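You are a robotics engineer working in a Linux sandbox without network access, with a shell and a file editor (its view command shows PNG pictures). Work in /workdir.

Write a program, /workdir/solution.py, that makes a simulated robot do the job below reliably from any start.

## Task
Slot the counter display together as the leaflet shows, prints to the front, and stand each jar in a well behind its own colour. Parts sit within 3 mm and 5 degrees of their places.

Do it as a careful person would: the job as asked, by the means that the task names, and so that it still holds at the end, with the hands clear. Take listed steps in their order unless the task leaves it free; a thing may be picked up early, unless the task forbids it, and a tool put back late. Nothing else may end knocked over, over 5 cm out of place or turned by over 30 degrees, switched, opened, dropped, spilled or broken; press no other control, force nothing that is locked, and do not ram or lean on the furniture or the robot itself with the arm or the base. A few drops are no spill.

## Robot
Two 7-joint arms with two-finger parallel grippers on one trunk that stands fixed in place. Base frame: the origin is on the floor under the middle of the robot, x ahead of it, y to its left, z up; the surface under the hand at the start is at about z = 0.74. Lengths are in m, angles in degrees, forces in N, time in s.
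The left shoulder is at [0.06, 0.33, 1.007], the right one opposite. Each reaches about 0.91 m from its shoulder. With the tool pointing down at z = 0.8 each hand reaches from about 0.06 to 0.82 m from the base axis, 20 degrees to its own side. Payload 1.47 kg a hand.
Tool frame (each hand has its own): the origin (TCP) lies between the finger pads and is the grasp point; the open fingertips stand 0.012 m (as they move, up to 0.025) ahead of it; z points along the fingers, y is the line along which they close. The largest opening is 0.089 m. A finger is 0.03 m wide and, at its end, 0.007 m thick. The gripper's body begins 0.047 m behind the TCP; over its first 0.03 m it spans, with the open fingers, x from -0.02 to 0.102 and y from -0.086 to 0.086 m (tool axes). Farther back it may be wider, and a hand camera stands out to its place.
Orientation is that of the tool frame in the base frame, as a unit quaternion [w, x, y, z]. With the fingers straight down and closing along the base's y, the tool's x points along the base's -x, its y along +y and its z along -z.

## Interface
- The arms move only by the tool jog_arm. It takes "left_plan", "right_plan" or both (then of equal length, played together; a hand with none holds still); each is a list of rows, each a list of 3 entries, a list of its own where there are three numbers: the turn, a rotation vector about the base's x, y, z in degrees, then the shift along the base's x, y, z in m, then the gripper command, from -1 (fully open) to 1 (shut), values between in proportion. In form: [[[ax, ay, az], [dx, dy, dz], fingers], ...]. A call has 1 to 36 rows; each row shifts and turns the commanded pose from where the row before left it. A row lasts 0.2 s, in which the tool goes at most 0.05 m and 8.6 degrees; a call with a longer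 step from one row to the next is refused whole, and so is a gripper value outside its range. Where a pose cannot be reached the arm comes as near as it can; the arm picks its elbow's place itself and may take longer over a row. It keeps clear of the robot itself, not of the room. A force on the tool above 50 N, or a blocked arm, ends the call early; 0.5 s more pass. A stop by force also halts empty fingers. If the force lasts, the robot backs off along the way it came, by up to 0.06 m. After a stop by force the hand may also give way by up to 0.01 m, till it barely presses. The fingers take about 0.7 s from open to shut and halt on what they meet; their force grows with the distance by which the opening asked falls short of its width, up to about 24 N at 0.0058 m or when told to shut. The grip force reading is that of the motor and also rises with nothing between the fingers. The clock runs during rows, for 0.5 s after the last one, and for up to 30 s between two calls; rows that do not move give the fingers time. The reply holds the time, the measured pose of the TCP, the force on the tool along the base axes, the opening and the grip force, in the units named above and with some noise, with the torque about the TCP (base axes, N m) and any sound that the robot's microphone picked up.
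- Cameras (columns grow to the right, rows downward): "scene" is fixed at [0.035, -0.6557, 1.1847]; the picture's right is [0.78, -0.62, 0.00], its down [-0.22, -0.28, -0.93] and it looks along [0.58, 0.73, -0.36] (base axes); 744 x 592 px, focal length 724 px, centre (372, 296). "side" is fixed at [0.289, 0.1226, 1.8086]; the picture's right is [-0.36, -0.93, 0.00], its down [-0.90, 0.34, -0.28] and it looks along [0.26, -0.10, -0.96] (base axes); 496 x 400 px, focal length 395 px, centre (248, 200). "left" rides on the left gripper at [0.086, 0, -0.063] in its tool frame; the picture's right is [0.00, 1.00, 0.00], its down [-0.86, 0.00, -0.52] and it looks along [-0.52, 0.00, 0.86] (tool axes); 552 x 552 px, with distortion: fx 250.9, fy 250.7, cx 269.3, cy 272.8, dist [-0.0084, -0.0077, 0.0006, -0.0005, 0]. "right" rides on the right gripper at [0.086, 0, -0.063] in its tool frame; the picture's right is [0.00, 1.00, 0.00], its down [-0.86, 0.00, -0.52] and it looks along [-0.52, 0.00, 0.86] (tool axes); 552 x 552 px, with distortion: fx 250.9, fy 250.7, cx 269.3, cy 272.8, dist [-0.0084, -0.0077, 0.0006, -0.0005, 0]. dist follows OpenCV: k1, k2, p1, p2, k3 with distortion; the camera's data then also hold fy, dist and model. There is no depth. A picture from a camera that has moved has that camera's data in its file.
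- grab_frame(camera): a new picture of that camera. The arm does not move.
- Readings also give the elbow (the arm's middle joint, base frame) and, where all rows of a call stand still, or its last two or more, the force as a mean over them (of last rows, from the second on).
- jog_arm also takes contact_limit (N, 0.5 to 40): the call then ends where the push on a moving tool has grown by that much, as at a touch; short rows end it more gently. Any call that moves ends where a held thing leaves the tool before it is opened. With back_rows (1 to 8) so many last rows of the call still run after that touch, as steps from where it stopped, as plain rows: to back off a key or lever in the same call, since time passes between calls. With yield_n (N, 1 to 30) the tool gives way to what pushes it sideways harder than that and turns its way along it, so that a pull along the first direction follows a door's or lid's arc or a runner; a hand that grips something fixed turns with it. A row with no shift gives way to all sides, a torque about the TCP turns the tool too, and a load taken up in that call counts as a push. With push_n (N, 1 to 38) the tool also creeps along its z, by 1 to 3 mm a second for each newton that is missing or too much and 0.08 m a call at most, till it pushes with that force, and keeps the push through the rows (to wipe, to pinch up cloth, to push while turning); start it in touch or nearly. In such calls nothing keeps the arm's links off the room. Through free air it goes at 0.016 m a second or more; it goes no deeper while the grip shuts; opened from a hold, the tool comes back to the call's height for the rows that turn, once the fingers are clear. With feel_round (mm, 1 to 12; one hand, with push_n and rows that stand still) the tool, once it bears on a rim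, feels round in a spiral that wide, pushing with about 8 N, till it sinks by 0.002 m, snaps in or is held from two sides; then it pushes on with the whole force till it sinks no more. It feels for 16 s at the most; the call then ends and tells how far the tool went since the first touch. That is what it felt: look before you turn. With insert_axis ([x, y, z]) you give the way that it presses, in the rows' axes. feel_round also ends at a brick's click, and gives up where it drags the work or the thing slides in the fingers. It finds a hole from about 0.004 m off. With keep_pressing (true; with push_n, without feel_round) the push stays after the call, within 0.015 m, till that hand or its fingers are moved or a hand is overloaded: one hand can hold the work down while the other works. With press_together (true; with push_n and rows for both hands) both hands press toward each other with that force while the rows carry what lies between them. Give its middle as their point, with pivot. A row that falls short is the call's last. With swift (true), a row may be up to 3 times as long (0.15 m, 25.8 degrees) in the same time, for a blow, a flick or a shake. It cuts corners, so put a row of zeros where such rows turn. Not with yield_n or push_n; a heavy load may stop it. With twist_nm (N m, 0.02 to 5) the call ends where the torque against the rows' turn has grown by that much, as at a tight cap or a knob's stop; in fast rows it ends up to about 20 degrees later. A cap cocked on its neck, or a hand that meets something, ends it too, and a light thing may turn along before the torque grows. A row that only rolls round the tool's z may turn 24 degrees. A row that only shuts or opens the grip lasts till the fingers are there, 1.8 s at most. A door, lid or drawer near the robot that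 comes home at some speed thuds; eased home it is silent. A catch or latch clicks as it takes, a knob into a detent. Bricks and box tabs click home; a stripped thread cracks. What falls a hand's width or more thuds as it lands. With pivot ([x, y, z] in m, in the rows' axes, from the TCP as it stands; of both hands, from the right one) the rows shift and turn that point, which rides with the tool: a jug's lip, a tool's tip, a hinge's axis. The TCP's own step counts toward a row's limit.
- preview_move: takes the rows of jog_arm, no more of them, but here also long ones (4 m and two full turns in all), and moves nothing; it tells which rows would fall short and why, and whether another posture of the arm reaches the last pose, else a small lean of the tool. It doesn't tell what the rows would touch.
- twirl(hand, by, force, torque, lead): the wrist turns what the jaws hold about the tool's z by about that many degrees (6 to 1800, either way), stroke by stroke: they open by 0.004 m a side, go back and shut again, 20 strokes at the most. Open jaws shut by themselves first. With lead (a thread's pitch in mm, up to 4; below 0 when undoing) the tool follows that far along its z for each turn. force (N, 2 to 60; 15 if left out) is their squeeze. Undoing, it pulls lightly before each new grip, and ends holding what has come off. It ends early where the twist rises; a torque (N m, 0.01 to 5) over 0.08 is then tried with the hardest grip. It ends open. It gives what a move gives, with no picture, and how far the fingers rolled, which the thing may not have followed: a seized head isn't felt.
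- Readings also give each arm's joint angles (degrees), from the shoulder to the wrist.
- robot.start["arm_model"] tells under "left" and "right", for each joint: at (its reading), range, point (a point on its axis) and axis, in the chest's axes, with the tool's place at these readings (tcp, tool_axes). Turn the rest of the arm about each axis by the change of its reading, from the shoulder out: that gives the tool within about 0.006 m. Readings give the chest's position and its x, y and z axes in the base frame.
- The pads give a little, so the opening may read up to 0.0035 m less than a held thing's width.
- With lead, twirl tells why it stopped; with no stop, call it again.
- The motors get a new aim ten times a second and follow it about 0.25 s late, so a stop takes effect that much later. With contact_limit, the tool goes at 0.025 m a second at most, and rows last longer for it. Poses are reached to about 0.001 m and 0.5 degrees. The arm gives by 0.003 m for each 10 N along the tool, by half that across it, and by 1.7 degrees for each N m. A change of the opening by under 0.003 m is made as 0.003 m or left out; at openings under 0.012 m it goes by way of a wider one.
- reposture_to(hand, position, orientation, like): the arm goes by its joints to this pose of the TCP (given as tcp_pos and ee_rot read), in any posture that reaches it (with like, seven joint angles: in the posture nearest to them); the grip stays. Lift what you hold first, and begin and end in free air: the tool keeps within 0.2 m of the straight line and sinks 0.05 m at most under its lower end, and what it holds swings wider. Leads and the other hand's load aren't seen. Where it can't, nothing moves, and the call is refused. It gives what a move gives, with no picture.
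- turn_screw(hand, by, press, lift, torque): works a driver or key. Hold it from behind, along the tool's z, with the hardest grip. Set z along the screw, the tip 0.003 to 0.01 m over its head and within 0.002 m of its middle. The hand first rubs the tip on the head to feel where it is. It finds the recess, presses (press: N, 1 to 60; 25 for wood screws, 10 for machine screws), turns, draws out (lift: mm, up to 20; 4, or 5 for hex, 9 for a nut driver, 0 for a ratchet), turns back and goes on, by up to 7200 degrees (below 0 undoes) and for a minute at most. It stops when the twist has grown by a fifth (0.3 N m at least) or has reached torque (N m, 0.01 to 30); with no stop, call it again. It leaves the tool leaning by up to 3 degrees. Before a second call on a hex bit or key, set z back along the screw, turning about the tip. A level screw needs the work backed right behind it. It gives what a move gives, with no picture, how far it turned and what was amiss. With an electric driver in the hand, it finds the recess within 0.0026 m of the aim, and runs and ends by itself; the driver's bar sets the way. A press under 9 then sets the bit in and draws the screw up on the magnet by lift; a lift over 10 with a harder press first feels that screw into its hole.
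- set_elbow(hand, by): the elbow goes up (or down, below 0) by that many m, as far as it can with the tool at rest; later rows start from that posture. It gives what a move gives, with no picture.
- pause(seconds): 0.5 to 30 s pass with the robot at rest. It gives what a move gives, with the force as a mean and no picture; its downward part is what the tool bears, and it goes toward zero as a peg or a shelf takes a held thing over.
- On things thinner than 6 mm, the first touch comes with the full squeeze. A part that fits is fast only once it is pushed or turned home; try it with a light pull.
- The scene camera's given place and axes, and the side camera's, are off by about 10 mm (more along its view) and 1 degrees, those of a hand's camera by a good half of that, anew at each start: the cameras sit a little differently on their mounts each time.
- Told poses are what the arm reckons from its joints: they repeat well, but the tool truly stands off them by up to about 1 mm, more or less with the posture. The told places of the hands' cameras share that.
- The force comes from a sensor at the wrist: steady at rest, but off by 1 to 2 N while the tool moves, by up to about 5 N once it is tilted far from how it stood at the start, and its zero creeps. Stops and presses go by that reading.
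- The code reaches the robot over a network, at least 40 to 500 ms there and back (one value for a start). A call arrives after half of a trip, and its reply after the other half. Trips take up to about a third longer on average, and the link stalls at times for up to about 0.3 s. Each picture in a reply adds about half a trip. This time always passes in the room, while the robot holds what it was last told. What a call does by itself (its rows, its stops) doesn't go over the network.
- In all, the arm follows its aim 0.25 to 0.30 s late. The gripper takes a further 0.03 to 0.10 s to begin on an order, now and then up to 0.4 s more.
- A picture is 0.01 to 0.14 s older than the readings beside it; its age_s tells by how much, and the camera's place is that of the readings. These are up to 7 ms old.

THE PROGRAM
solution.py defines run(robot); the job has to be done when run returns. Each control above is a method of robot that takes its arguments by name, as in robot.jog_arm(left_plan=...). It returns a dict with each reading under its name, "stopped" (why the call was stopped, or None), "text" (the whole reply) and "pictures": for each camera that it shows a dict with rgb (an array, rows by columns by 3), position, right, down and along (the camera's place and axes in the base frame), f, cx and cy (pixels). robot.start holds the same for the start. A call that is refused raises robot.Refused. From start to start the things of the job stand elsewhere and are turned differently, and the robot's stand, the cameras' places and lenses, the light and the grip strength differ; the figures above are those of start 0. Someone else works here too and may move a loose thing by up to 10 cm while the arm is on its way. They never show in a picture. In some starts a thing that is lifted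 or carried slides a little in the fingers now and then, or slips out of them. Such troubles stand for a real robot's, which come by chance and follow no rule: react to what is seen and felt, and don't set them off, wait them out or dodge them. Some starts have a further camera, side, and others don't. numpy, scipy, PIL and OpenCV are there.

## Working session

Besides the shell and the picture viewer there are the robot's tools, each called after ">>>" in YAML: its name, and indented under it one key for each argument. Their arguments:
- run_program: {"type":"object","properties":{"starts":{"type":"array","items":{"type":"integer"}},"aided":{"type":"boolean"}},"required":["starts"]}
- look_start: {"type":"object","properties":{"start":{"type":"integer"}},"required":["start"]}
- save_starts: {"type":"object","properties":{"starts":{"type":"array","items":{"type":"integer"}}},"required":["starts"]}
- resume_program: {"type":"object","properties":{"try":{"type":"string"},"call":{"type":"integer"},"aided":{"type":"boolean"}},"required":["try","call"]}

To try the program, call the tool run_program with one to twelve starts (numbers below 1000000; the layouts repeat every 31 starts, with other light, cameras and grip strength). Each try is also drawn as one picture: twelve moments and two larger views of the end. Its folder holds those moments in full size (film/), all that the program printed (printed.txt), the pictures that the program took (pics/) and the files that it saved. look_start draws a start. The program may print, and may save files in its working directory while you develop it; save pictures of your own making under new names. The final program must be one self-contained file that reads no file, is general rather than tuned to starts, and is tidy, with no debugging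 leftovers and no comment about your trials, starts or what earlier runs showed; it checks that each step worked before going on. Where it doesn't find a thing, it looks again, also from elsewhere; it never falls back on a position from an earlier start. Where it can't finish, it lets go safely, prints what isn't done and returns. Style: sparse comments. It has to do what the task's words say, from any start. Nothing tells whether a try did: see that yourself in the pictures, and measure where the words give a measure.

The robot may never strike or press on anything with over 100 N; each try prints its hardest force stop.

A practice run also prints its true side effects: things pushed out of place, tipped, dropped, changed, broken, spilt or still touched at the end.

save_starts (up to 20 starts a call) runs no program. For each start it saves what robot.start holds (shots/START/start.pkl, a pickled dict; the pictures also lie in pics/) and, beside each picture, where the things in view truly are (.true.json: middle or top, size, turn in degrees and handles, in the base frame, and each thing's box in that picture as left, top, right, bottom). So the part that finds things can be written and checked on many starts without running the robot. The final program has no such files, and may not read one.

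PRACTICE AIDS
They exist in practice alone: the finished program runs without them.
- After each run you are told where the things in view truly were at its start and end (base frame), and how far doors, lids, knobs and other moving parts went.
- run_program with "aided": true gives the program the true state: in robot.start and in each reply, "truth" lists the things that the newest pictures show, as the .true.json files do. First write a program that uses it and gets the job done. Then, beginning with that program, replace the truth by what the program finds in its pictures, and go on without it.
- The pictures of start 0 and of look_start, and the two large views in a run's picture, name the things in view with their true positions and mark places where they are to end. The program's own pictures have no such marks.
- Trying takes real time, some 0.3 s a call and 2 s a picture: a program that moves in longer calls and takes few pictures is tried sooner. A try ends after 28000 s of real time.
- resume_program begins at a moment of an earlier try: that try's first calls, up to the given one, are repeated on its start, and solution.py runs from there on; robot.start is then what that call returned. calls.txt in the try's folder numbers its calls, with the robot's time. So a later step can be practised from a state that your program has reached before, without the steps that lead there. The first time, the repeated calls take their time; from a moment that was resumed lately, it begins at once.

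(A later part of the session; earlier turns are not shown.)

```bash
cd /workdir && cat src/b_vision.py
```

```text
NOMINAL_MOUNT = pose((86, 0, -63), (0, -31.1, 0)) @ pose(turn=(0, 0, 90))


def hidden(points, eye, boxes):
    """Whether a box stands between each point and the eye."""
    out = np.zeros(len(points), bool)
    if not len(points):
        return out
    rays = points - eye
    centres = np.array([T[:3, 3] for T, _ in boxes]) - eye
    radii = np.linalg.norm([half for _, half in boxes], axis=1)
    along = np.clip(centres @ rays.T / (rays ** 2).sum(1), 0, 1)
    nearest = np.linalg.norm(along[..., None] * rays - centres[:, None], axis=2).min(1)
    for T, half in itertools.compress(boxes, nearest < radii):
        o = (eye - T[:3, 3]) @ T[:3, :3]
        d = rays @ T[:3, :3] + 1e-9
        a, b = (-half - o) / d, (half - o) / d
        enter, leave = np.minimum(a, b).max(1), np.maximum(a, b).min(1)
        out |= (enter < leave) & (enter < 1) & (leave > 0)
    return out


def sample(image, px):
    m = px.reshape(-1, 2).astype(np.float32)
    n = len(m)
    m = np.vstack([m, np.zeros((-n % 512 or 512, 2), np.float32)]).reshape(-1, 512, 2)
    values = cv2.remap(image, m[..., 0], m[..., 1], cv2.INTER_LINEAR, borderMode=cv2.BORDER_REPLICATE)
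    return values.reshape(-1, *image.shape[2:])[:n].reshape(px.shape[:-1] + image.shape[2:])


def hue_match(rgb, colour):
    """Chroma where the hue is that of the colour, else zero."""
    hsv = cv2.cvtColor(rgb.astype(np.float32), cv2.COLOR_RGB2HSV)
    away = np.abs((hsv[..., 0] - HUES[colour] + 180) % 360 - 180)
    return np.clip((34 - away) / 16, 0, 1) * hsv[..., 1] * hsv[..., 2]


class View:
    """A hand camera's picture. `hands` are boxes of the grippers that may stand in it."""

    def __init__(self, picture, tool, mount, hands):
        self.tool, self.mount, self.hands = tool, mount, hands
        self.error = np.eye(4)
        self.f = np.array([picture["f"], picture.get("fy", picture["f"])])
        self.centre = np.array([picture["cx"], picture["cy"]]) - 0.5
        self.dist = picture.get("dist", np.zeros(5))
        rgb = cv2.GaussianBlur(picture["rgb"].astype(np.float32), (0, 0), 0.6)
        pale = rgb[rgb.min(2) >= np.percentile(rgb.min(2), 93)].mean(0)
        self.rgb = rgb * (pale.mean() / (pale + 0.01) * 220 / max(60.0, np.percentile(rgb.mean(2), 99))).astype(np.float32)
        self.size = np.array(rgb.shape[1::-1])
        self.layers = {}

    @property
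    def camera(self):
        return self.tool @ self.error @ self.mount.T

    def layer(self, name):
        if name not in self.layers:
            r, g, b = cv2.split(self.rgb)
            if name == "white":
                self.layers[name] = self.rgb.min(2)
            elif name == "teal":
                self.layers[name] = 0.7 * g + 0.3 * b - r
            elif name == "bright":
                self.layers[name] = g
            else:
                self.layers[name] = hue_match(self.rgb, name)
        return self.layers[name]

    def project(self, points):
        P = apply(inv(self.camera), points)
        x, y = np.moveaxis(np.clip(P[..., :2] / np.maximum(P[..., 2:], 1), -2, 2), -1, 0)
        k1, k2, p1, p2, k3 = self.dist
        r = x * x + y * y
        s = 1 + r * (k1 + r * (k2 + r * k3))
        bent = np.stack([x * s + 2 * p1 * x * y + p2 * (r + 2 * x * x),
                         y * s + 2 * p2 * x * y + p1 * (r + 2 * y * y)], -1)
        return np.where(P[..., 2:] > 10, bent * self.f + self.centre, -1e3)

    def inside(self, px, margin=4):
        return ((px > margin) & (px < self.size - 1 - margin)).all(-1)

    def on_plane(self, px, z):
        K = np.array([[self.f[0], 0, self.centre[0]], [0, self.f[1], self.centre[1]], [0, 0, 1]])
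        n = cv2.undistortPoints(np.array(px, float).reshape(-1, 1, 2), K, np.array(self.dist))[:, 0]
        rays = np.c_[n, np.ones(len(n))] @ self.camera[:3, :3].T
        eye = self.camera[:3, 3]
        return eye + rays * (z - eye[2]) / rays[:, 2:]


def solid_edges(thing, eye, focal):
    """Edge points that face the eye: place, tangent, the side on which a layer is higher, that layer, a lift."""
    rows = thing.shape.rows
    P, sight = rows[:, :3], eye - rows[:, :3]
    reach = np.linalg.norm(sight, axis=1)
    across = unit(np.cross(rows[:, 3:6], sight))
    up, faces = thing.T[2, :3], []
    for f in (rows[:, 6:14], rows[:, 14:22]):
        width = np.abs((f[:, 3:6] * across).sum(1)) * f[:, 7] * focal / reach
        shine = f[:, 6] + 1.5 * (f[:, :3] @ up > 0.6)
        faces.append(((f[:, :3] * sight).sum(1) > 0, width > 1.8, shine))
    (seen_a, wide_a, shine_a), (seen_b, wide_b, shine_b) = faces
    both = seen_a & seen_b
    face = np.where(np.where(both, shine_a > shine_b, seen_a)[:, None], rows[:, 6:14], rows[:, 14:22])
    keep = np.where(both, wide_a & wide_b & (shine_a != shine_b), seen_a & wide_a | seen_b & wide_b)
    keep &= (face[:, 6] > DARK) & (face[:, :3] @ up > -0.5)
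    beside_dark = both & (np.minimum(rows[:, 12], rows[:, 20]) == DARK)
    layer = np.where(face[:, 6] == WHITE, "white", np.where(beside_dark, "bright", "teal"))
    return P[keep], rows[keep, 3:6], face[keep, 3:6], layer[keep], (face[:, 3:6] * 0.6 + face[:, :3] * 0.3)[keep]


def jar_edges(thing, eye):
    """Like solid_edges, for the outline of a jar's cap, its label and the band under it."""
    bearing, reach = np.arctan2(eye[1], eye[0]), max(np.hypot(*eye[:2]), JAR_RADIUS + 0.01)
    limb, above = np.arccos(JAR_RADIUS / reach), eye[2] > JAR_HEIGHT
    radius, rows = JAR_RADIUS - 0.3, []
    for a in np.linspace(-np.pi, np.pi, 48, endpoint=False):
        out = np.array([np.cos(bearing + a), np.sin(bearing + a), 0])
        rings = [(JAR_HEIGHT - 1, -out if above else -Z)] if (abs(a) < limb) != above else []
        if abs(a) < limb - 0.3 and limb > 0.6:
            rings += [(JAR_CAP, Z), (JAR_BAND[1], -Z), (JAR_BAND[0], Z)]
        rows += [(radius * out + z * Z, np.cross(Z, out), high, thing.colour, out) for z, high in rings]
    for a in (limb, -limb) if limb > 0.6 else ():
        out = np.array([np.cos(bearing + a), np.sin(bearing + a), 0])
        for z in (*np.arange(JAR_BAND[0] + 1.5, JAR_BAND[1] - 1, 2), *np.arange(JAR_CAP + 1.5, JAR_HEIGHT - 2, 1.5)):
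            rows.append((radius * out + z * Z, Z, -out, thing.colour, out))
    return tuple(np.array(column) for column in zip(*rows))


class Edges:
    """The edge points of a thing that a view should show."""

    def __init__(self, view, thing, things):
        self.view, self.thing = view, thing
        eye = view.camera[:3, 3]
        local = apply(inv(thing.T), eye)
        P, along, high, layer, lift = (jar_edges(thing, local) if thing.kind == "jar"
                                       else solid_edges(thing, local, view.f[0]))
        px = view.project(apply(thing.T, P))
        keep = view.inside(px)
        blockers = view.hands + [b for t in {thing, *things} for b in t.boxes()]
        keep[keep] = ~hidden(apply(thing.T, (P + lift)[keep]), eye, blockers)
        px = px[keep]
        self.P, self.layer = P[keep], layer[keep]
        tangent = unit(view.project(apply(thing.T, self.P + 0.1 * along[keep])) - px)
        normal = tangent[:, ::-1] * (1, -1)
        side = view.project(apply(thing.T, self.P + 0.1 * high[keep])) - px
        self.normal = normal * np.sign((normal * side).sum(1))[:, None]

    def read(self, px):
        """The layers at pixels px[..., point, 2]."""
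        values = np.zeros(px.shape[:-1], np.float32)
        for name in set(self.layer):
            values[..., self.layer == name] = sample(self.view.layer(name), px[..., self.layer == name, :])
        return values

    def scores(self, poses, width, count=150):
        """How well the edges show for each pose, from -0.5 to 1."""
        pick = np.unique(np.linspace(0, len(self.P) - 1, count).astype(int))
        px = self.view.project(np.einsum("kij,nj->kni", poses[:, :3, :3], self.P[pick]) + poses[:, None, :3, 3])
        rise = np.zeros(px.shape[:-1], np.float32)
        for name in set(self.layer[pick]):
            these = self.layer[pick] == name
            image = cv2.GaussianBlur(self.view.layer(name), (0, 0), 0.5 * width)
            step = width * self.normal[pick][these]
            rise[:, these] = sample(image, px[:, these] + step) - sample(image, px[:, these] - step)
        return (np.clip(rise / 25, -0.5, 1) * self.view.inside(px)).mean(1)

    def find(self, span):
        """Looks across each edge for the step in its layer."""
        px = self.view.project(apply(self.thing.T, self.P))
        steps = np.arange(-span - 1.5, span + 1.6, 0.5)
        line = px + steps[:, None, None] * self.normal
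        beside = self.normal[:, ::-1] * (0.8, -0.8)
        profile = (self.read(line - beside) + self.read(line) + self.read(line + beside)) / 3
        slope, at = profile[4:] - profile[:-4], steps[2:-2]
        left, mid, right = slope[:-2], slope[1:-1], slope[2:]
        merit = np.where((mid >= left) & (mid > right), np.minimum(mid, 60), 0)
        k = (merit * np.exp(-0.7 * (at[1:-1, None] / span) ** 2)).argmax(0)
        n = np.arange(len(px))
        left, mid, right = left[k, n], mid[k, n], right[k, n]
        shift = at[1:-1][k] + 0.25 * (right - left) / np.maximum(2 * mid - left - right, 1e-3)
        self.weight = np.clip((merit[k, n] - 5) / 12, 0, 1)
        self.found = px + np.where(self.weight > 0, shift, 0)[:, None] * self.normal

    def misses(self):
        return ((self.view.project(apply(self.thing.T, self.P)) - self.found) * self.normal).sum(1)

    def slopes(self, frame):
        """Change of the misses as the points shift and turn with a frame."""
        world = apply(self.thing.T, self.P)
        camera = self.view.camera
        P = apply(inv(camera), world)
        n = self.normal * self.view.f / P[:, 2:]
        pull = np.c_[n, -(n * P[:, :2]).sum(1) / P[:, 2]] @ camera[:3, :3].T @ frame[:3, :3]
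        return np.c_[pull, np.radians(np.cross(apply(inv(frame), world), pull))]


class Mount:
    def __init__(self):
        self.T = NOMINAL_MOUNT.copy()


def fit(views, targets, things, spans=(4, 2.5, 1.5), arm_error=None, mounts=(), priors=None, slack=1):
    """Moves things, and cameras if asked, till the edges match.

    targets maps each thing to how far it may be off in its own axes (None: it stays).
    Returns for each the share of its edge points that were found within slack pixels, and their number.
    """
    free = [(t, "T", np.array(s, float)) for t, s in targets.items() if s is not None]
    free += [(m, "T", np.array([7, 7, 7, 0.7, 0.7, 0.7])) for m in mounts]
    free += [(v, "error", np.array(arm_error, float)) for v in views if arm_error is not None]
    start = [np.eye(4) if key == "error" else (priors or {}).get(item, item.T) for item, key, _ in free]
    column = {item: slice(6 * i, 6 * i + 6) for i, (item, _, _) in enumerate(free)}
    stiffness = np.hstack([np.maximum(s, 1e-3) ** -2.0 for _, _, s in free] or [[]])
    for span in spans:
        sets = [e for e in (Edges(v, t, things) for v in views for t in targets) if len(e.P)]
        for e in sets:
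            e.find(span)
        for _ in range(4 if free else 0):
            H = np.diag(stiffness)
            g = stiffness * np.hstack([offset(T, getattr(item, key)) for T, (item, key, _) in zip(start, free)])
            for e in sets:
                J = np.zeros((len(e.P), len(g)))
                for item, frame, sign in ((e.thing, e.thing.T, 1), (e.view.mount, e.view.camera, -1),
                                          (e.view, e.view.tool @ e.view.error, -1)):
                    if item in column:
                        J[:, column[item]] = sign * e.slopes(frame)
                r = e.misses()
                w = e.weight / (1 + (r / (0.3 * span)) ** 2) / (0.5 + 0.2 * span) ** 2
                H += J.T @ (J * w[:, None])
                g += J.T @ (w * r)
            step = -np.linalg.solve(H, g)
            for item, key, _ in free:
                d = step[column[item]]
                setattr(item, key, getattr(item, key) @ pose(d[:3], d[3:]))
    result = {}
    for thing in targets:
        hits = np.hstack([(e.weight > 0.2) & (np.abs(e.misses()) < slack) for e in sets if e.thing is thing] or [[]])
        result[thing] = (hits.mean() if len(hits) else 0.0, len(hits))
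    return result


def nearby(T, ranges, about=(0, 0, 0)):
    """Poses round T. ranges maps an axis (0-2 shift, 3-5 turn) to (extent, step)."""
    axes = [np.arange(-ranges[i][0], ranges[i][0] + 1e-6, ranges[i][1]) if i in ranges else [0.0] for i in range(6)]
    d = np.stack(np.meshgrid(*axes), -1).reshape(-1, 6)
    D = np.tile(np.eye(4), (len(d), 1, 1))
    D[:, :3, :3] = Rotation.from_rotvec(d[:, 3:], degrees=True).as_matrix()
    D[:, :3, 3] = d[:, :3]
    return T @ pose(about) @ D @ inv(pose(about))


def search(views, thing, things, poses, width, count=150):
    """Moves the thing to the pose at which its edges show best."""
    sets = [e for e in (Edges(v, thing, things) for v in views) if len(e.P) > 8]
    if not sets:
        return 0.0
    chunks = np.array_split(poses, 1 + len(poses) // 3000)
    total = np.average([np.hstack([e.scores(c, width, count) for c in chunks]) for e in sets], 0,
                       [np.sqrt(len(e.P)) for e in sets])
    thing.T = poses[total.argmax()]
    return total.max()


def sweep(views, thing, rests, centre, extent, count=6, cell=2.0):
    """Likely poses of a thing round a centre, from its outline seen from above. rests are ways it may stand."""
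    pad = 86
    nx, ny = (int(e / cell) for e in extent)
    grid = np.stack(np.meshgrid(centre[0] + cell * np.arange(-nx - pad, nx + pad + 1),
                                centre[1] + cell * np.arange(-ny - pad, ny + pad + 1), indexing="ij"), -1)
    maps = {}

    def layer_at(name, z):
        if (name, z) not in maps:
            points = np.dstack([grid, np.full(grid.shape[:2], z)])[::2, ::2]
            stack = []
            for view in views:
                px = cv2.resize(view.project(points).astype(np.float32), None, fx=2, fy=2)
                px = (px[:-1, :-1] + px[1:, 1:]) / 2
                values = cv2.remap(view.layer(name), px[..., 0], px[..., 1], cv2.INTER_LINEAR)
                stack.append(np.where(view.inside(px), values, np.nan))
            maps[name, z] = np.array(stack, np.float32)
        return maps[name, z]

    def window(stack, p):
        i, j = np.round(p[:2] / cell).astype(int) + pad
        return stack[:, i:i + 2 * nx + 1, j:j + 2 * ny + 1]

    scores = []
    for rest in rests:
        eye = apply(inv(rest), (0, 0, 1e4))
        P, _, high, layer, _ = jar_edges(thing, eye) if thing.kind == "jar" else solid_edges(thing, eye, 1e4)
        P, high = apply(rest, P), unit(high @ rest[:3, :3].T * (1, 1, 0))
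        total, seen = 0, 0
        picks = np.unique(np.linspace(0, len(P) - 1, 64).astype(int))
        for i in picks:
            stack = layer_at(layer[i], 4 * round(P[i, 2] / 4))
            rise = window(stack, P[i] + 2.4 * high[i]) - window(stack, P[i] - 3 * high[i])
            valid = np.isfinite(rise)
            total = total + np.where(valid, np.clip(rise / 40, -0.5, 1), 0).sum(0)
            seen = seen + valid.sum(0)
        scores.append(total / (seen + 0.7 * len(picks)))
    best, which = np.max(scores, 0), np.argmax(scores, 0)
    found = []
    for _ in range(count):
        i, j = np.unravel_index(best.argmax(), best.shape)
        if best[i, j] < 0.1:
            break
        found.append(shifted(rests[which[i, j]], (*grid[i + pad, j + pad], 0)))
        along = 25 if thing.kind not in ("jar", "side") else 7
        across = 25 if thing.kind == "side" else 7
        best[max(0, i - across):i + across + 1, max(0, j - along):j + along + 1] = -1
    return found


def edge_cloud(views, heights):
    """Points on the edges in the first view, at the heights where the views from beside it agree."""
    first = views[0]
    px = np.argwhere(cv2.Canny(np.clip(first.rgb, 0, 255).astype(np.uint8), 40, 90))[:, ::-1].astype(float)
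    px = px[~hidden(first.on_plane(px, heights[-1]), first.camera[:3, 3], first.hands)][::1 + len(px) // 9000]
    patch = np.array([(i, j) for i in (-2, 0, 2) for j in (-2, 0, 2)] + [(1, 0), (-1, 0), (0, 1), (0, -1)])
    wanted, costs = sample(first.rgb, px[:, None] + patch), []
    for z in heights:
        P, cost = first.on_plane(px, z), []
        for view in views[1:]:
            d = sample(view.rgb, view.project(P)[:, None] + patch) - wanted
            cost.append(np.abs(d - 0.7 * d.mean(1, keepdims=True)).mean((1, 2)))
        costs.append(np.minimum(cost, 16).mean(0))
    costs = np.array(costs)
    k, n = np.clip(costs.argmin(0), 1, len(heights) - 2), np.arange(len(px))
    below, least, above = costs[k - 1, n], costs[k, n], costs[k + 1, n]
    z = heights[k] + (heights[1] - heights[0]) * 0.5 * (below - above) / np.maximum(below + above - 2 * least, 1e-3)
    good = (least < np.minimum(below, above)) & (least < 0.62 * np.median(costs, 0))
    return first.on_plane(px[good], z[good, None])


def straight_runs(cloud, count):
    """Frames whose z lies along the longest rows of points."""
    random = np.random.default_rng(0)
    for _ in range(count):
        if len(cloud) < 20:
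            return
        a, b = cloud[random.integers(len(cloud), size=(2, 2500))]
        length = np.linalg.norm(b - a, axis=1)
        a, along, length = (v[(length > 30) & (length < 250)] for v in (a, unit(b - a), length))
        t = along @ cloud.T - (along * a).sum(1)[:, None]
        off = (cloud ** 2).sum(1) - 2 * a @ cloud.T + (a ** 2).sum(1)[:, None] - t ** 2
        off[(t < 0) | (t > length[:, None])] = np.inf
        if not len(off):
            return
        row = off[((off < 2.5 ** 2).sum(1) - 0.4 * (off < 7 ** 2).sum(1)).argmax()] < 2.5 ** 2
        middle = cloud[row].mean(0)
        yield facing(middle, np.linalg.svd(cloud[row] - middle, full_matrices=False)[2][0], Z + 0.01 * X)
        cloud = cloud[~row]


def outline_poses(shape, cloud, count, cell=2.0):
    """Poses that lay a shape's edges on the points, the best first."""
    corner = cloud.min(0, initial=1e4) - 5 * cell
    cells = ((cloud - corner) / cell).astype(int)
    near = np.zeros(cells.max(0, initial=0) + 6, np.float32)
    near[tuple(cells.T)] = 1
    near = np.minimum(ndimage.gaussian_filter(near, 1.2) * 16, 1)
    near -= ndimage.uniform_filter(near, 9)
    P = shape.rows[::1 + len(shape.rows) // 150, :3].astype(np.float32)
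    scored = []
    for line, edge, flip in itertools.product(straight_runs(cloud, 18), shape.long_edges, (0, 180)):
        poses = nearby(line, {2: (80, 4), 5: (180, 6)}) @ pose(turn=flip * X) @ inv(edge)
        M = ((poses[:, :3] - np.c_[np.zeros((3, 3)), corner]) / cell).astype(np.float32)
        cells = (M[:, :, :3] @ P.T + M[:, :, 3:]).astype(np.int32)
        score = near.ravel()[np.ravel_multi_index(cells.swapaxes(0, 1), near.shape, "clip")].mean(1)
        scored.append((score.max(), poses[score.argmax()]))
    found = []
    for _, T in sorted(scored, key=lambda pair: -pair[0]):
        if all(np.any(np.greater(gap(T, other), (10, 10))) for other in found):
            found.append(T)
    return found[:count]


def jar_poses(views, thing, things, cloud, count):
    """Poses of a jar where points of its colour crowd together, the best first."""
    view = views[0]
    cloud = cloud[sample(cv2.dilate(view.layer(thing.colour), np.ones((5, 5))), view.project(cloud)) > 35]
    axes = [pose(turn=(0, 0, a))[:3, :3] @ pose(turn=(0, tilt, 0))[:3, 2]
            for tilt, n in ((0, 1), (20, 8), (45, 16), (68, 20), (90, 30), (115, 18), (150, 8), (180, 1))
            for a in np.arange(n) * 360 / n]
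    for _ in range(count):
        near = np.linalg.norm(cloud[:, None] - cloud, axis=2) < 36
        if near.sum(1).max(initial=0) < 12:
            return
        crowd = near[near.sum(1).argmax()]
        centre = cloud[crowd].mean(0)
        centre += 10 * unit(centre - view.camera[:3, 3])
        cloud, scored = cloud[~crowd], []
        for axis in axes:
            thing.T = facing(centre, axis, X + 0.37 * Y) @ pose(-thing.shape.middle)
            poses = nearby(thing.T, {0: (10, 5), 1: (10, 5), 2: (20, 4)})
            scored.append((search([views[0], *views[2::2]], thing, things, poses, 3, 50), thing.T))
        yield from (T for _, T in sorted(scored, key=lambda pair: -pair[0])[:3])


def print_shows(thing, views, things):
    """Whether a cross board's coloured face is where its pose has it."""
    agree, blockers = [], [b for t in things for b in t.boxes()]
    for view in views:
        eye = view.camera[:3, 3]
        rear = apply(inv(thing.T), eye)[0] > 0
        P = apply(thing.T, [(4 if rear else -4, y, z) for y in range(-90, 91, 6) for z in (28, 33)])
        px = view.project(P)
        rgb = sample(view.rgb, px[view.inside(px) & ~hidden(P, eye, view.hands + blockers)])
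        agree += list((rgb.min(1) > 0.8 * rgb.max(1)) == rear)
    return 2 * sum(agree) >= len(agree)
```

```bash
cd /workdir && cat src/c_motion.py src/d_grasps.py
```

```text
class Arm:
    """Joint model of one arm, in radians."""

    def __init__(self, model, chest):
        self.at, self.limits = np.radians(model["at"]), np.radians(model["range"])
        self.limits[5, 0] = np.radians(12)  # keeps the wrist from flipping over
        self.limits[6] += np.radians((-14, 14))  # the elbow swings to make up for the last joint
        self.points = np.array(model["point"]) * 1e3 + chest
        self.axes = unit(np.array(model["axis"]))
        self.tool = pose(np.array(model["tcp"]) * 1e3 + chest, turn_of(np.array(model["tool_axes"]).T))
        self.shoulder, elbow, wrist = self.points[[1, 3, 5]]
        self.length = np.linalg.norm(elbow - self.shoulder) + np.linalg.norm(wrist - elbow)
        local = apply(inv(self.tool), wrist)
        self.back, self.aside = -local[2], np.hypot(*local[:2])

    def spare(self, T):
        """How much further the wrist could stretch."""
        s = (self.shoulder - T[:3, 3]) @ T[:3, :3]
        return self.length - np.hypot(s[2] + self.back, np.hypot(*s[:2]) - self.aside)

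    def frames(self, q):
        F, points, axes = np.eye(4), [], []
        for point, axis, angle in zip(self.points, self.axes, q - self.at):
            points.append(apply(F, point))
            axes.append(F[:3, :3] @ axis)
            step = pose(turn=np.degrees(angle) * axis)
            step[:3, 3] = point - step[:3, :3] @ point
            F = F @ step
        return F @ self.tool, np.array(points), np.array(axes)

    def solve(self, T, seed=None):
        """Joint angles with the elbow up, or None. The last joint may lie past its range."""
        q = seed
        if seed is None:
            d = T[:3, 3] - self.back * T[:3, 2] - self.shoulder
            q = np.array([np.arctan2(d[1], d[0]) * self.axes[0, 2], 0.3, 0, 1.6, 0, 1.2, 0])
            F, _, axes = self.frames(q)
            q[6] = np.arctan2(np.cross(F[:3, 1], T[:3, 1]) @ axes[6], F[:3, 1] @ T[:3, 1])
        for i in range(50):
            F, points, axes = self.frames(q)
            miss = np.r_[T[:3, 3] - F[:3, 3], 250 * cv2.Rodrigues(T[:3, :3] @ F[:3, :3].T)[0].ravel()]
            if (i > 5 or seed is not None) and np.linalg.norm(miss) < 0.5:
                if seed is None:
                    q[6] = (q[6] + np.pi) % (2 * np.pi) - np.pi
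                return q
            J = np.vstack([np.cross(axes, F[:3, 3] - points).T, 250 * axes.T])
            inverse = J.T @ np.linalg.inv(J @ J.T + 30 * np.eye(6))
            pull = -q * (0, 0, 0.5, 0, 0.05, 0, 0) * (i < 12 and seed is None)
            step = inverse @ miss + pull - inverse @ (J @ pull)
            q = q + step / max(1, np.abs(step).max() / 0.4)
        return None

    def margin(self, q):
        """Degrees to the nearest joint limit."""
        return -180 if q is None else np.degrees(np.min([q - self.limits[:, 0], self.limits[:, 1] - q]))

    def follow(self, poses, q):
        """Joint angles along poses, or None where they come near a limit."""
        postures, least = [], min(4, self.margin(self.solve(poses[0], q)) - 1)
        for T in poses:
            q = self.solve(T, q)
            if q is None or self.margin(q) < least:
                return None
            postures.append(q)
        return postures

    def link_boxes(self, q):
        points = self.frames(q)[1]
        return [rod(points[a], points[b], r) for a, b, r in ((1, 3, 60), (3, 5, 52), (5, 6, 45))]

    def link_points(self, q):
        return skin(self.link_boxes(q)[1:], 36)


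def rod(a, b, radius):
    return box((-radius, radius), (-radius, radius), (-radius, np.linalg.norm(b - a) + radius), facing(a, b - a, Y + 0.1))


def between(A, B, share):
    T = pose(turn=share * turn_of(B @ inv(A))) @ A
    T[:3, 3] = A[:3, 3] + share * (B[:3, 3] - A[:3, 3])
    return T


def trace(poses, step=15, turn=6):
    out = [poses[0]]
    for A, B in zip(poses, poses[1:]):
        n = max(1, int(np.ceil(np.max(np.divide(gap(A, B), (step, turn))))))
        out += [between(A, B, k / n) for k in range(1, n + 1)]
    return out


@functools.lru_cache(None)
def gripper_points(opening):
    boxes = gripper_boxes(opening)
    return np.vstack([skin(boxes[:5], 11), skin(boxes[5:], 6)])


class Room:
    """Obstacles, for measuring clearances."""

    def __init__(self, things=(), boxes=(), floor=-np.inf):
        self.floor = floor
        solids = [(b, False) for thing in things if thing.kind != "jar" for b in thing.boxes()]
        solids += [(box((-JAR_RADIUS, JAR_RADIUS), (-JAR_RADIUS, JAR_RADIUS), (0, JAR_HEIGHT), thing.T), True)
                   for thing in things if thing.kind == "jar"]
        self.solids = solids + [(b, False) for b in boxes]
        centres = np.array([T[:3, 3] for (T, _), _ in self.solids]).reshape(-1, 3)
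        spreads = np.array([np.abs(T[:3, :3]) @ half for (T, half), _ in self.solids]).reshape(-1, 3)
        self.low, self.high = centres - spreads, centres + spreads

    def depths(self, points):
        """Roughly how far each point lies outside everything."""
        least = points[:, 2] - self.floor
        for (T, half), _ in self.solids:
            least = np.minimum(least, (np.abs((points - T[:3, 3]) @ T[:3, :3]) - half).max(1))
        return least

    def clearance(self, points, far=24.0):
        """Least distance of the points from anything, below zero inside it, far at most."""
        P = np.ascontiguousarray(points.T)
        low, high = P.min(1), P.max(1)
        least = min(far, low[2] - self.floor)
        apart = np.maximum(self.low - high, low - self.high).max(1)
        for k in np.argsort(apart):
            if apart[k] >= least or least < -3:
                break
            near = P[:, P[2] < self.high[k, 2] + max(least, 0)]
            if near.size:
                (T, half), is_round = self.solids[k]
                d = np.abs(T[:3, :3].T @ (near - T[:3, 3:]))
                d = np.array([np.hypot(d[0], d[1]), d[2]]) - half[1:, None] if is_round else d - half[:, None]
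                depth = d.max(0).min()
                if depth < least:
                    least = min(least, depth if depth < 0 else np.sqrt((np.maximum(d, 0) ** 2).sum(0).min()))
        return least


def route(arm, room, points, start, goal, need=14.0, spare=3.0):
    """The shortest clear way up, across and down for the points that ride with the tool, or None."""
    ends = [(T, min(need, room.clearance(apply(T, points)) - 1)) for T in (start, goal)]
    spare = min(spare, arm.spare(start) - 0.1, arm.spare(goal) - 0.1)

    def clear(T):
        limit = min(c + 0.3 * max(0, np.linalg.norm((T - E)[:2, 3]) - 10) for E, c in ends)
        return arm.spare(T) >= spare and room.clearance(apply(T, points)) >= min(need, limit)

    def over(T, z, back):
        return shifted(T, (-back, 0, max(0, z - T[2, 3])))

    low = min(start[2, 3], goal[2, 3])
    ways = [[start, goal]]
    for rise, back in itertools.product((0, 15, 30, 50, 75, 100, 130, 170, 220, 280), (0, 20, 60, 140)):
        a, b = over(start, low + rise, back), over(goal, low + rise, back)
        ways.append([start, a, b, goal])
        if back:
            ways += [[start, over(start, low + rise, 0), b, goal], [start, a, over(goal, low + rise, 0), goal],
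                     [start, over(start, low + rise, 0), a, b, over(goal, low + rise, 0), goal]]
    ways.sort(key=lambda way: sum(np.linalg.norm((A - B)[:3, 3]) for A, B in zip(way, way[1:])) + len(way))
    known = {}

    def leg_clear(A, B):
        key = A.tobytes(), B.tobytes()
        if key not in known:
            steps = trace([A, B])
            known[key] = all(clear(steps[k]) for k in np.argsort(np.arange(len(steps)) % 4, kind="stable"))
        return known[key]

    for way in ways:
        if all(arm.spare(T) >= spare for T in way) and all(leg_clear(A, B) for A, B in zip(way, way[1:])):
            return [B for A, B in zip(way, way[1:]) if max(gap(A, B)) > 0.01]
    return None


def clear_way(arm, room, points, start, joints, goal):
    """A route that the joints can follow with the arm's links clear, or None."""
    way = route(arm, room, points, start, goal)
    postures = way is not None and arm.follow(trace([start, *way], 50, 15), joints)
    return way if postures and all(room.clearance(arm.link_points(q)) > 0 for q in postures[1:]) else None


class Hand:
    def __init__(self, robot, name, readings):
        self.robot, self.name, self.readings = robot, name, readings
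        self.side = 1 if name == "left" else -1
        self.arm = Arm(robot.start["arm_model"][name], np.array(robot.start["chest position"]) * 1e3)
        self.mount, self.other = Mount(), None
        self.aim, self.grip = self.T, -1.0
        self.held, self.hold, self.grasp = None, None, None

    def read(self, what):
        return np.array(self.readings[f"{self.name}_{what}"], float)

    @property
    def T(self):
        w, x, y, z = self.read("ee_rot")
        return pose(self.read("tcp_pos") * 1e3, Rotation.from_quat([x, y, z, w]).as_rotvec(degrees=True))

    @property
    def opening(self):
        return float(self.read("opening")) * 1e3

    @property
    def joints(self):
        return np.radians(self.read("joint angles"))

    def holding(self):
        return self.held is not None and self.opening > self.hold.width - 3.6

    def boxes(self):
        T = self.T
        return [(T @ B, half) for B, half in gripper_boxes(self.opening)]

    def bulk(self):
        """Boxes round the hand and its arm, with some room to spare."""
        return [(T, half + 12) for T, half in self.boxes() + self.arm.link_boxes(self.joints)]

    def points(self):
        points = gripper_points(round(self.opening))
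        return np.vstack([points, apply(self.grasp, self.held.shape.points)]) if self.held else points

    def take(self, reply):
        self.readings.update({k: v for k, v in reply.items() if k.startswith(("left_", "right_"))})
        if self.held:
            self.held.T = self.T @ self.grasp
        return reply["stopped"]

    def rows(self, poses):
        return [[turn_of(B @ inv(A)).tolist(), ((B - A)[:3, 3] / 1e3).tolist(), self.grip]
                for A, B in zip(poses, poses[1:])]

    def can(self, way):
        rows = self.rows(trace([self.aim, *way], 400, 60))
        return "fall short" not in self.robot.preview_move(**{self.name + "_plan": rows})["text"]

    def jog(self, poses, **options):
        stopped = self.take(self.robot.jog_arm(**{self.name + "_plan": self.rows(poses)}, **options))
        astray = stopped or gap(self.T, poses[-1])[0] > 2
        self.aim = self.T if astray else between(poses[-1], self.T, 0.5)
        return not stopped

    def move(self, way, step=30, touch=None):
        """Goes through poses at step mm a row. Returns whether it got there without a stop."""
        poses = [self.aim]
        for T in way:
            poses += trace([poses[-1], T], step, min(7.5, step))[1:] + [T]
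        poses.pop()
        options = {"contact_limit": touch} if touch else {}
        if not all(self.jog(poses[k:k + 37], **options) for k in range(0, len(poses) - 1, 36)):
            return False
        if way and not touch and 2 < gap(self.T, way[-1])[0] < 10:
            self.jog([self.aim, way[-1]])
        distance, angle = gap(self.T, way[-1]) if way else (0, 0)
        return distance < 4 and angle < 2

    def open(self, width, wait=True):
        self.grip = float(np.clip(1 - 2 * width / 88.8, -1, 1))
        if width:
            self.held = None
        if wait:
            self.jog([self.aim] * 3)

    def pinch(self, thing, grip):
        """Shuts the fingers. Returns whether they have the thing."""
        self.open(0)
        if abs(self.opening - grip.width) < 3.6:
            self.held, self.hold, self.grasp = thing, grip, inv(grip.tool)
        return self.held is thing

    def raise_elbow(self):
        self.take(self.robot.set_elbow(hand=self.name, by=0.3))

    def ready(self, roll):
        """A pose out of the way, with the last joint near this angle, and its posture."""
        q = self.arm.solve(facing((370, 410 * self.side, 1090), -Z, Y))
        q[6] = np.clip(roll, -2.6, 2.6)
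        return self.arm.frames(q)[0], q

    def reposture(self, T, q):
        x, y, z, w = Rotation.from_matrix(T[:3, :3]).as_quat()
        try:
            stopped = self.take(self.robot.reposture_to(hand=self.name, position=(T[:3, 3] / 1e3).tolist(),
                                                        orientation=[w, x, y, z], like=np.degrees(q).tolist()))
        except self.robot.Refused:
            return False
        self.aim = self.T if stopped or gap(self.T, T)[0] > 2 else T
        return not stopped

    def look(self):
        picture = self.robot.grab_frame(camera=self.name)["pictures"][self.name]
        axes = np.array([picture["right"], picture["down"], picture["along"]]).T
        tool = pose(self.T[:3, 3], turn_of(axes @ NOMINAL_MOUNT[:3, :3].T))
        blockers = self.boxes()[:-1] + self.other.boxes() + self.other.arm.link_boxes(self.other.joints)[1:]
        return View(picture, tool, self.mount, blockers)


# closing, width: the thing's axis that the fingers shut along, and its size there; spans: other sizes to pinch;
# mouth, hover: heights over the seat; pivot: height in the thing about which it may lean as it goes in
Handling = namedtuple("Handling", "closing width spans depths mouth hover pivot")
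HANDLING = {"side": Handling(Y, 5, (13, 44, 57), (14, 22, 30), 14, 24, None),
            "deck": Handling(X, 54, (15,), (8, 10.5), 13, 22, 8),
            "back": Handling(X, 5, (24,), (14, 22, 30), 40, 100, 48),
            "riser": Handling(X, 5, (), (10, 14, 18), 40, 100, None),
            "front": Handling(X, 5, (44,), (7, 8.5), 15.5, 54, None),
            "header": Handling(X, 5, (75,), (14, 22, 30), 16, 36, 10),
            "jar": Handling(Y, 36, (), (12, 16, 22), 11, 28, None)}
# tool: its pose on the thing; out: the way off the thing; depth: how far it is along that way
Grip = namedtuple("Grip", "cost tool width out depth")
Site = namedtuple("Site", "cost stance opening rise joints")
# One hand's share of a move. Where the other hand takes over, put is the thing's pose at the meeting.
Leg = namedtuple("Leg", "cost hand thing grip take put")
APPROACH, LIFT = 22, 20
DETOUR = 8  # the cost of a carry that takes a change of posture


def openings(width):
    return [min(88, round(width) + more) for more in ((8, 17, 31) if width < 10 else (6, 12, 22))]


@functools.lru_cache(None)
def grips(kind):
    """Grips from above, by which a thing can be fitted, the surest first."""
    shape, how = SHAPES[kind], HANDLING[kind]
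    along = X + Y - how.closing
    places = shape.points @ along
    reach = finger_reach(how.width)
    pad = np.stack(np.meshgrid(np.arange(-14, 15, 2), 0, reach - np.arange(1, 34, 2)), -1).reshape(-1, 3)
    stations = {"jar": [0], "side": [15, 25, 35, 45]}.get(kind, np.arange(-84, 85, 21))
    found = []
    for s, depth, tilt, flip in itertools.product(stations, how.depths, range(-75, 76, 15), (1, -1)):
        if tilt < 0 and kind in ("jar", "side"):
            continue
        z = np.sin(np.radians(tilt)) * along - np.cos(np.radians(tilt)) * Z
        top = shape.points[np.abs(places - s) < 6, 2].max()
        tip = (s + 8 * (kind == "jar") * z @ along) * along + (top - depth) * Z
        tool = facing(tip - reach * z, z, flip * how.closing)
        P = apply(tool, pad)
        area = 4 * np.any([(np.abs(apply(inv(T), P)) <= half).all(1) for T, half in shape.boxes], 0).sum()
        if area > 150:
            blind = kind == "jar" and tool[0, 0] > 0
            cost = 500 / area + abs(s - shape.middle @ along) / 60 + (tilt / 50) ** 2 + 1.5 * blind
            found.append(Grip(cost, tool, how.width, -z if kind == "jar" else Z, depth + 16 * abs(z @ along)))
    for y, tilt, flip in itertools.product((113, -113), (15, 25, 35), (1, -1)) if kind == "back" else ():
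        z = pose(turn=-tilt * Y)[:3, :3] @ -Z  # by an ear, which reaches further
        tip = np.array([0, y, 154.7 - 2.5 * z[0] / z[2]])
        found.append(Grip(10 + tilt / 20, facing(tip - finger_reach(24) * z, z, flip * Y), 24, Z, 10 + 16 * z[0]))
    return sorted(found, key=lambda grip: grip.cost)


@functools.lru_cache(None)
def holds(kind):
    """Grips from every side and along every axis, for a thing that has fallen, the surest first."""
    shape, how, found = SHAPES[kind], HANDLING[kind], []
    points = skin(shape.boxes, 2.5)
    turns = [(Y, a) for a in range(0, 181, 15)] if kind == "jar" else itertools.product(np.eye(3), range(0, 360, 15))
    for closing, angle in turns:
        z = pose(turn=angle * closing)[:3, :3] @ np.roll(closing, 1)
        frame = facing(shape.middle, z, closing)
        P = apply(inv(frame), points)
        for s in range(-112, 113, 8 if kind in ("jar", "side") else 16):
            lane = P[np.abs(P[:, 0] - s) < 16]
            for depth in (3.6, 7, 11, 18, 26, 33) if len(lane) else ():
                tip = lane[:, 2].min() + depth
                part = lane[lane[:, 2] < tip]
                low, high = part[:, 1].min(), part[:, 1].max()
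                width = next((w for w in (how.width, *how.spans) if -2.8 < high - low - w < 1), None)
                small, large = sorted((part[np.abs(part[:, 1] - y) < 0.6][:, ::2] for y in (low, high)), key=len)
                contact, spread = small.mean(0), np.linalg.norm(small.std(0)) + np.linalg.norm(large.std(0))
                bite, opposed = tip - contact[1], np.linalg.norm(large - contact, axis=1).min() < 3
                if width and opposed and spread > 6 and bite > (6 if kind == "jar" else 3.5 if width == 5 else 1.5):
                    cost = (8 + np.linalg.norm(contact) / 5) / spread + 3 / bite + abs(contact[0] - s) / 20
                    tool = frame @ pose((s, (low + high) / 2, tip - finger_reach(width)))
                    found += [Grip(cost, tool @ pose(turn=flip * Z), width, -z, depth) for flip in (0, 180)]
    return sorted(found, key=lambda grip: grip.cost)


def squared(grip, grasp):
    """The nearest way for a thing to lie flat between the pads."""
    tool = inv(grip.tool) @ inv(grasp)
    return inv(grip.tool @ facing(tool[:3, 3] * (1, 0, 1), tool[:3, 2] * (1, 0, 1), Y))


def stances(kind, taking):
    """Ways a thing may stand for the hand, as (cost, its pose in its own frame, least rise)."""
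    how = HANDLING[kind]
    if kind == "jar":
        yaws = range(-105, 106, 15) if taking else range(-24, 25, 8)
        return [(abs(a) / 90, pose(turn=(0, 0, a)), 0) for a in yaws]
    found = [(0, np.eye(4), 0)]
    if kind == "deck":
        found.append((0, pose(turn=(0, 0, 180)), 0))
    for lean in (2, 3.5, 5.5, 7) if how.pivot else ():
        pivot = pose((0, 0, 4 if taking else how.pivot))
        rise = 0 if taking else max(0, how.mouth - 4 - 1 / np.tan(np.radians(lean)))
        found.append((1.5 * lean, pivot @ pose(turn=(0, -lean, 0)) @ inv(pivot), rise))
    return found


def backed_off(T, grip, distance):
    """The tool at a distance from its grip on a thing that stands at T."""
    return T @ shifted(grip.tool, distance * grip.out)


def reach_cost(arm, *poses):
    spare, across = min(arm.spare(T) for T in poses), -poses[0][1, 3] * np.sign(arm.shoulder[1])
    return np.inf if spare < 2 or poses[0][2, 2] > -0.1 else max(0, 35 - spare) ** 2 / 400 + max(0, across - 130) / 40


def take_site(arm, room, thing, grip, budget):
    """The cheapest way to get this grip on the thing; None if over the budget."""
    best, itself, options = None, Room([thing]), []
    for cost, stance, _ in stances(thing.kind, True):
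        T = thing.T @ stance
        way = [backed_off(T, grip, d) for d in (0, 14, 32, grip.depth + APPROACH)]
        options.append((cost + reach_cost(arm, way[0], way[-1], shifted(way[0], LIFT * Z)), stance, way))
    for cost, stance, way in sorted(options, key=lambda option: option[0]):
        if cost >= budget:
            break
        shut, q = room.clearance(apply(way[0], gripper_points(round(grip.width)))), None
        for opening in openings(grip.width)[::-1] if shut >= 1 else ():
            own = itself.clearance(apply(way[0], gripper_points(opening)))
            total = cost + 6 / max(own, 0.1)
            if own < 1.5 or total + 5 / shut >= budget:
                continue
            clear = min(shut, *(room.clearance(apply(T, gripper_points(opening))) for T in way))
            total += 5 / max(clear, 0.01)
            if clear >= 1 and total < budget:
                q = arm.solve(way[0]) if q is None else q
                if arm.margin(q) < 8 or room.clearance(arm.link_points(q)) < 10:
                    break
                total += max(0, 25 - arm.margin(q)) / 10
                if total < budget:
                    best, budget = Site(total, stance, opening, 0, q), total
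    return best


def put_site(arm, room, thing, seat, grip, budget):
    """The cheapest way to leave the thing in its seat; None if over the budget."""
    how, best, options = HANDLING[thing.kind], None, []
    opening = openings(grip.width)[0]
    for cost, stance, rise in stances(thing.kind, False):
        tool = seat @ stance @ grip.tool
        options.append((cost + reach_cost(arm, *(shifted(tool, h * Z) for h in (rise, how.hover))), stance, rise))
    for cost, stance, rise in sorted(options, key=lambda option: option[0]):
        tool, q = seat @ stance @ grip.tool, None
        points = apply(tool, gripper_points(opening))
        if cost >= budget or Room([Thing(thing.kind, seat @ stance)]).clearance(points) < 1.5:
            break
        while rise <= how.mouth - 4 and cost + rise / 6 < budget:
            clear = room.clearance(points + rise * Z)
            if clear >= 1.5 and cost + rise / 6 + 7 / clear < budget:
                q = arm.solve(shifted(tool, rise * Z)) if q is None else q
                if arm.margin(q) < 8 or room.clearance(arm.link_points(q)) < 10:
                    break
                clear = min(clear, *(room.clearance(points + (rise + h) * Z) for h in (14, 32)))
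                total = cost + rise / 6 + 7 / max(clear, 0.1) + max(0, 25 - arm.margin(q)) / 10
                if clear >= 1.5 and total < budget:
                    best, budget = Site(total, stance, opening, rise, q), total
            rise += max(1.5, 2 - clear)
    return best


def carry_cost(arm, room, thing, grip, joints, goal):
    """The cost of carrying the thing from a posture to a pose of the tool."""
    start = shifted(arm.frames(joints)[0], LIFT * Z)
    points = np.vstack([gripper_points(round(grip.width)), apply(inv(grip.tool), thing.shape.points)])
    way = clear_way(arm, room, points, start, joints, goal)
    if way is None:
        return DETOUR
    return gap(start, goal)[1] / 120 + (max(T[2, 3] for T in way) - goal[2, 3]) / 100


def over_seat(leg, seat):
    return shifted(seat @ leg.put.stance @ leg.grip.tool, HANDLING[leg.thing.kind].hover * Z)


def doubted(grip, hand, failed):
    alike = [gap(leg.grip.tool, grip.tool)[1] < 20 for leg in failed if leg.hand is hand]
    return grip._replace(cost=grip.cost + len(alike) + 3 * sum(alike))


def direct_plan(hands, choices, seat, failed):
    """Which hand takes which thing to the seat, and how. choices pairs each thing with the room round it."""
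    best, budget, patience = [], 40, np.inf
    for grip, hand in itertools.product(grips(choices[0][0].kind), hands):
        grip, (thing, room) = doubted(grip, hand, failed), choices[0]
        put = put_site(hand.arm, room, thing, seat, grip, budget - grip.cost - 0.6)
        for thing, room in choices if put else ():
            take = take_site(hand.arm, room, thing, grip, budget - grip.cost - put.cost)
            if take:
                leg = Leg(grip.cost + put.cost + take.cost, hand, thing, grip, take, put)
                cost = leg.cost + carry_cost(hand.arm, room, thing, grip, take.joints, over_seat(leg, seat))
                if cost < budget:
                    best, budget, patience = [leg._replace(cost=cost)], cost, 40 * cost
        patience -= 1
        if patience < 0:
            break
    return best


def second_grip(thing, first, second):
    """How a grip can be had while the other hand still has its own, or None."""
    itself = Room([Thing(thing.kind, np.eye(4))])
    holder = Room(boxes=[(first.tool @ T, half) for w in (first.width, openings(first.width)[1])
                         for T, half in gripper_boxes(w)])
    for cost, stance, _ in sorted(stances(thing.kind, True), key=lambda option: option[0]):
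        angle = np.degrees(np.arccos(np.clip(first.tool[:3, 2] @ (stance @ second.tool)[:3, 2], -1, 1)))
        for opening in openings(second.width)[:0:-1] if angle > 55 and cost < 2 else ():
            way = [apply(backed_off(stance, second, d), gripper_points(opening)) for d in (0, 15, 35, 65)]
            if itself.clearance(way[0]) > 3 and all(holder.clearance(points) > 9 for points in way):
                return Site(cost, stance, opening, 0, None)
    return None


def meeting(room, giver, taker, joints, goal, base):
    """A pose of the thing at which both hands can hold it, and the taker's posture there; or None."""
    tools = [giver.grip.tool, taker.take.stance @ taker.grip.tool]
    middle = (tools[0] + tools[1])[:3, 3] / 2
    wrists = [apply(tool, (0, 0, -250)) - middle for tool in tools]
    frame = facing(middle, giver.hand.side * (wrists[0] - wrists[1]), wrists[0] + wrists[1] + 0.1 * X + 0.2 * Z)
    points = np.vstack([giver.thing.shape.points, *(apply(tool, gripper_points(44)[::3]) for tool in tools)])
    thing, arms = giver.thing, (giver.hand.arm, taker.hand.arm)
    turns = sorted(itertools.product((0, 20, -20), (-20, 0, -45, 20, -75, 90, 180, -125), (0, 25, -25)),
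                   key=lambda turn: np.abs(np.add(turn, (0, 20, 0))).sum())
    places = [(base[0] + dx, y, z) for z in (840, 890, 940, 1000) for dx in (-70, -130) for y in (0, -90, 90, -170, 170)]
    for turn in turns[:40]:
        poses = (pose(place, turn) @ facing((0, 0, 0), Y, Z) @ inv(frame) for place in places)
        poses = (T for T in poses if all(arm.spare(T @ tool) > 30 for arm, tool in zip(arms, tools)))
        for T in itertools.islice((T for T in poses if room.clearance(apply(T, points), 30) > 28), 2):
            mine, theirs = (arm.solve(T @ tool) for arm, tool in zip(arms, tools))
            if min(arms[0].margin(mine), arms[1].margin(theirs)) < 14:
                continue
            links = arms[0].link_points(mine), arms[1].link_points(theirs)
            clear = room.clearance(np.vstack(links)), Room(boxes=arms[0].link_boxes(mine)).clearance(links[1])
            if min(clear) > 20 and carry_cost(arms[0], room, thing, giver.grip, joints, T @ tools[0]) < DETOUR:
                if goal is None or carry_cost(arms[1], room, thing, taker.grip, theirs, goal) < DETOUR:
                    return T, theirs
    return None


def relay_plan(hands, thing, room, seat, failed, base):
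    """A way to the seat that passes the thing from hand to hand, once or twice."""
    takes, puts = [], []
    for hand in hands:
        mine, budget = [], 30
        for grip in (doubted(grip, hand, failed) for grip in holds(thing.kind)):
            site = grip.cost < budget and take_site(hand.arm, room, thing, grip, budget - grip.cost)
            if site:
                mine.append(Leg(grip.cost + site.cost, hand, thing, grip, site, None))
                budget = min(budget, mine[-1].cost + 2.5)
        takes += sorted(mine, key=lambda leg: leg.cost)[:12]
        for grip in grips(thing.kind):
            site = put_site(hand.arm, room, thing, seat, grip, 20)
            puts += [Leg(grip.cost + site.cost, hand, thing, grip, None, site)] if site else []
    puts = sorted(puts, key=lambda leg: leg.cost)[:60]
    spares = holds(thing.kind)[:400:3]
    chains = [(a, b) for a in takes for b in puts if a.hand is not b.hand]
    chains += [(a, Leg(3 + grip.cost, a.hand.other, thing, grip, None, None), b)
               for a in takes for b in puts[::2] if a.hand is b.hand for grip in spares]
    known, tries = {}, 30
    for chain in sorted(chains, key=lambda chain: sum(leg.cost for leg in chain)):
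        legs = [chain[0]]
        for giver, taker in zip(chain, chain[1:]):
            key = giver.grip.tool.tobytes(), taker.grip.tool.tobytes(), giver.hand
            if key not in known:
                known[key] = second_grip(thing, giver.grip, taker.grip)
            if known[key] is None:
                break
            legs.append(taker._replace(take=known[key]))
        else:
            joints, tries = legs[0].take.joints, tries - 1
            for k, (giver, taker) in enumerate(zip(chain, chain[1:])):
                found = meeting(room, legs[k], legs[k + 1], joints, taker.put and over_seat(taker, seat), base)
                if found is None:
                    known[giver.grip.tool.tobytes(), taker.grip.tool.tobytes(), giver.hand] = None
                    break
                legs[k], joints = legs[k]._replace(put=found[0]), found[1]
            else:
                return legs
            if not tries:
                break
    return []


def gaze(target, azimuth, elevation, distance, spin):
    """The tool pose whose camera sees the target clear of the fingers."""
    out = pose(turn=(0, 0, azimuth))[:3, :3] @ pose(turn=(0, -elevation, 0))[:3, 0]
    sight = facing(target + distance * out, -out, np.cross(out, Z)) @ pose(turn=(0, 0, spin))
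    return sight @ inv(pose(NOMINAL_MOUNT[:3, 3], (0, -17, 0)))
```

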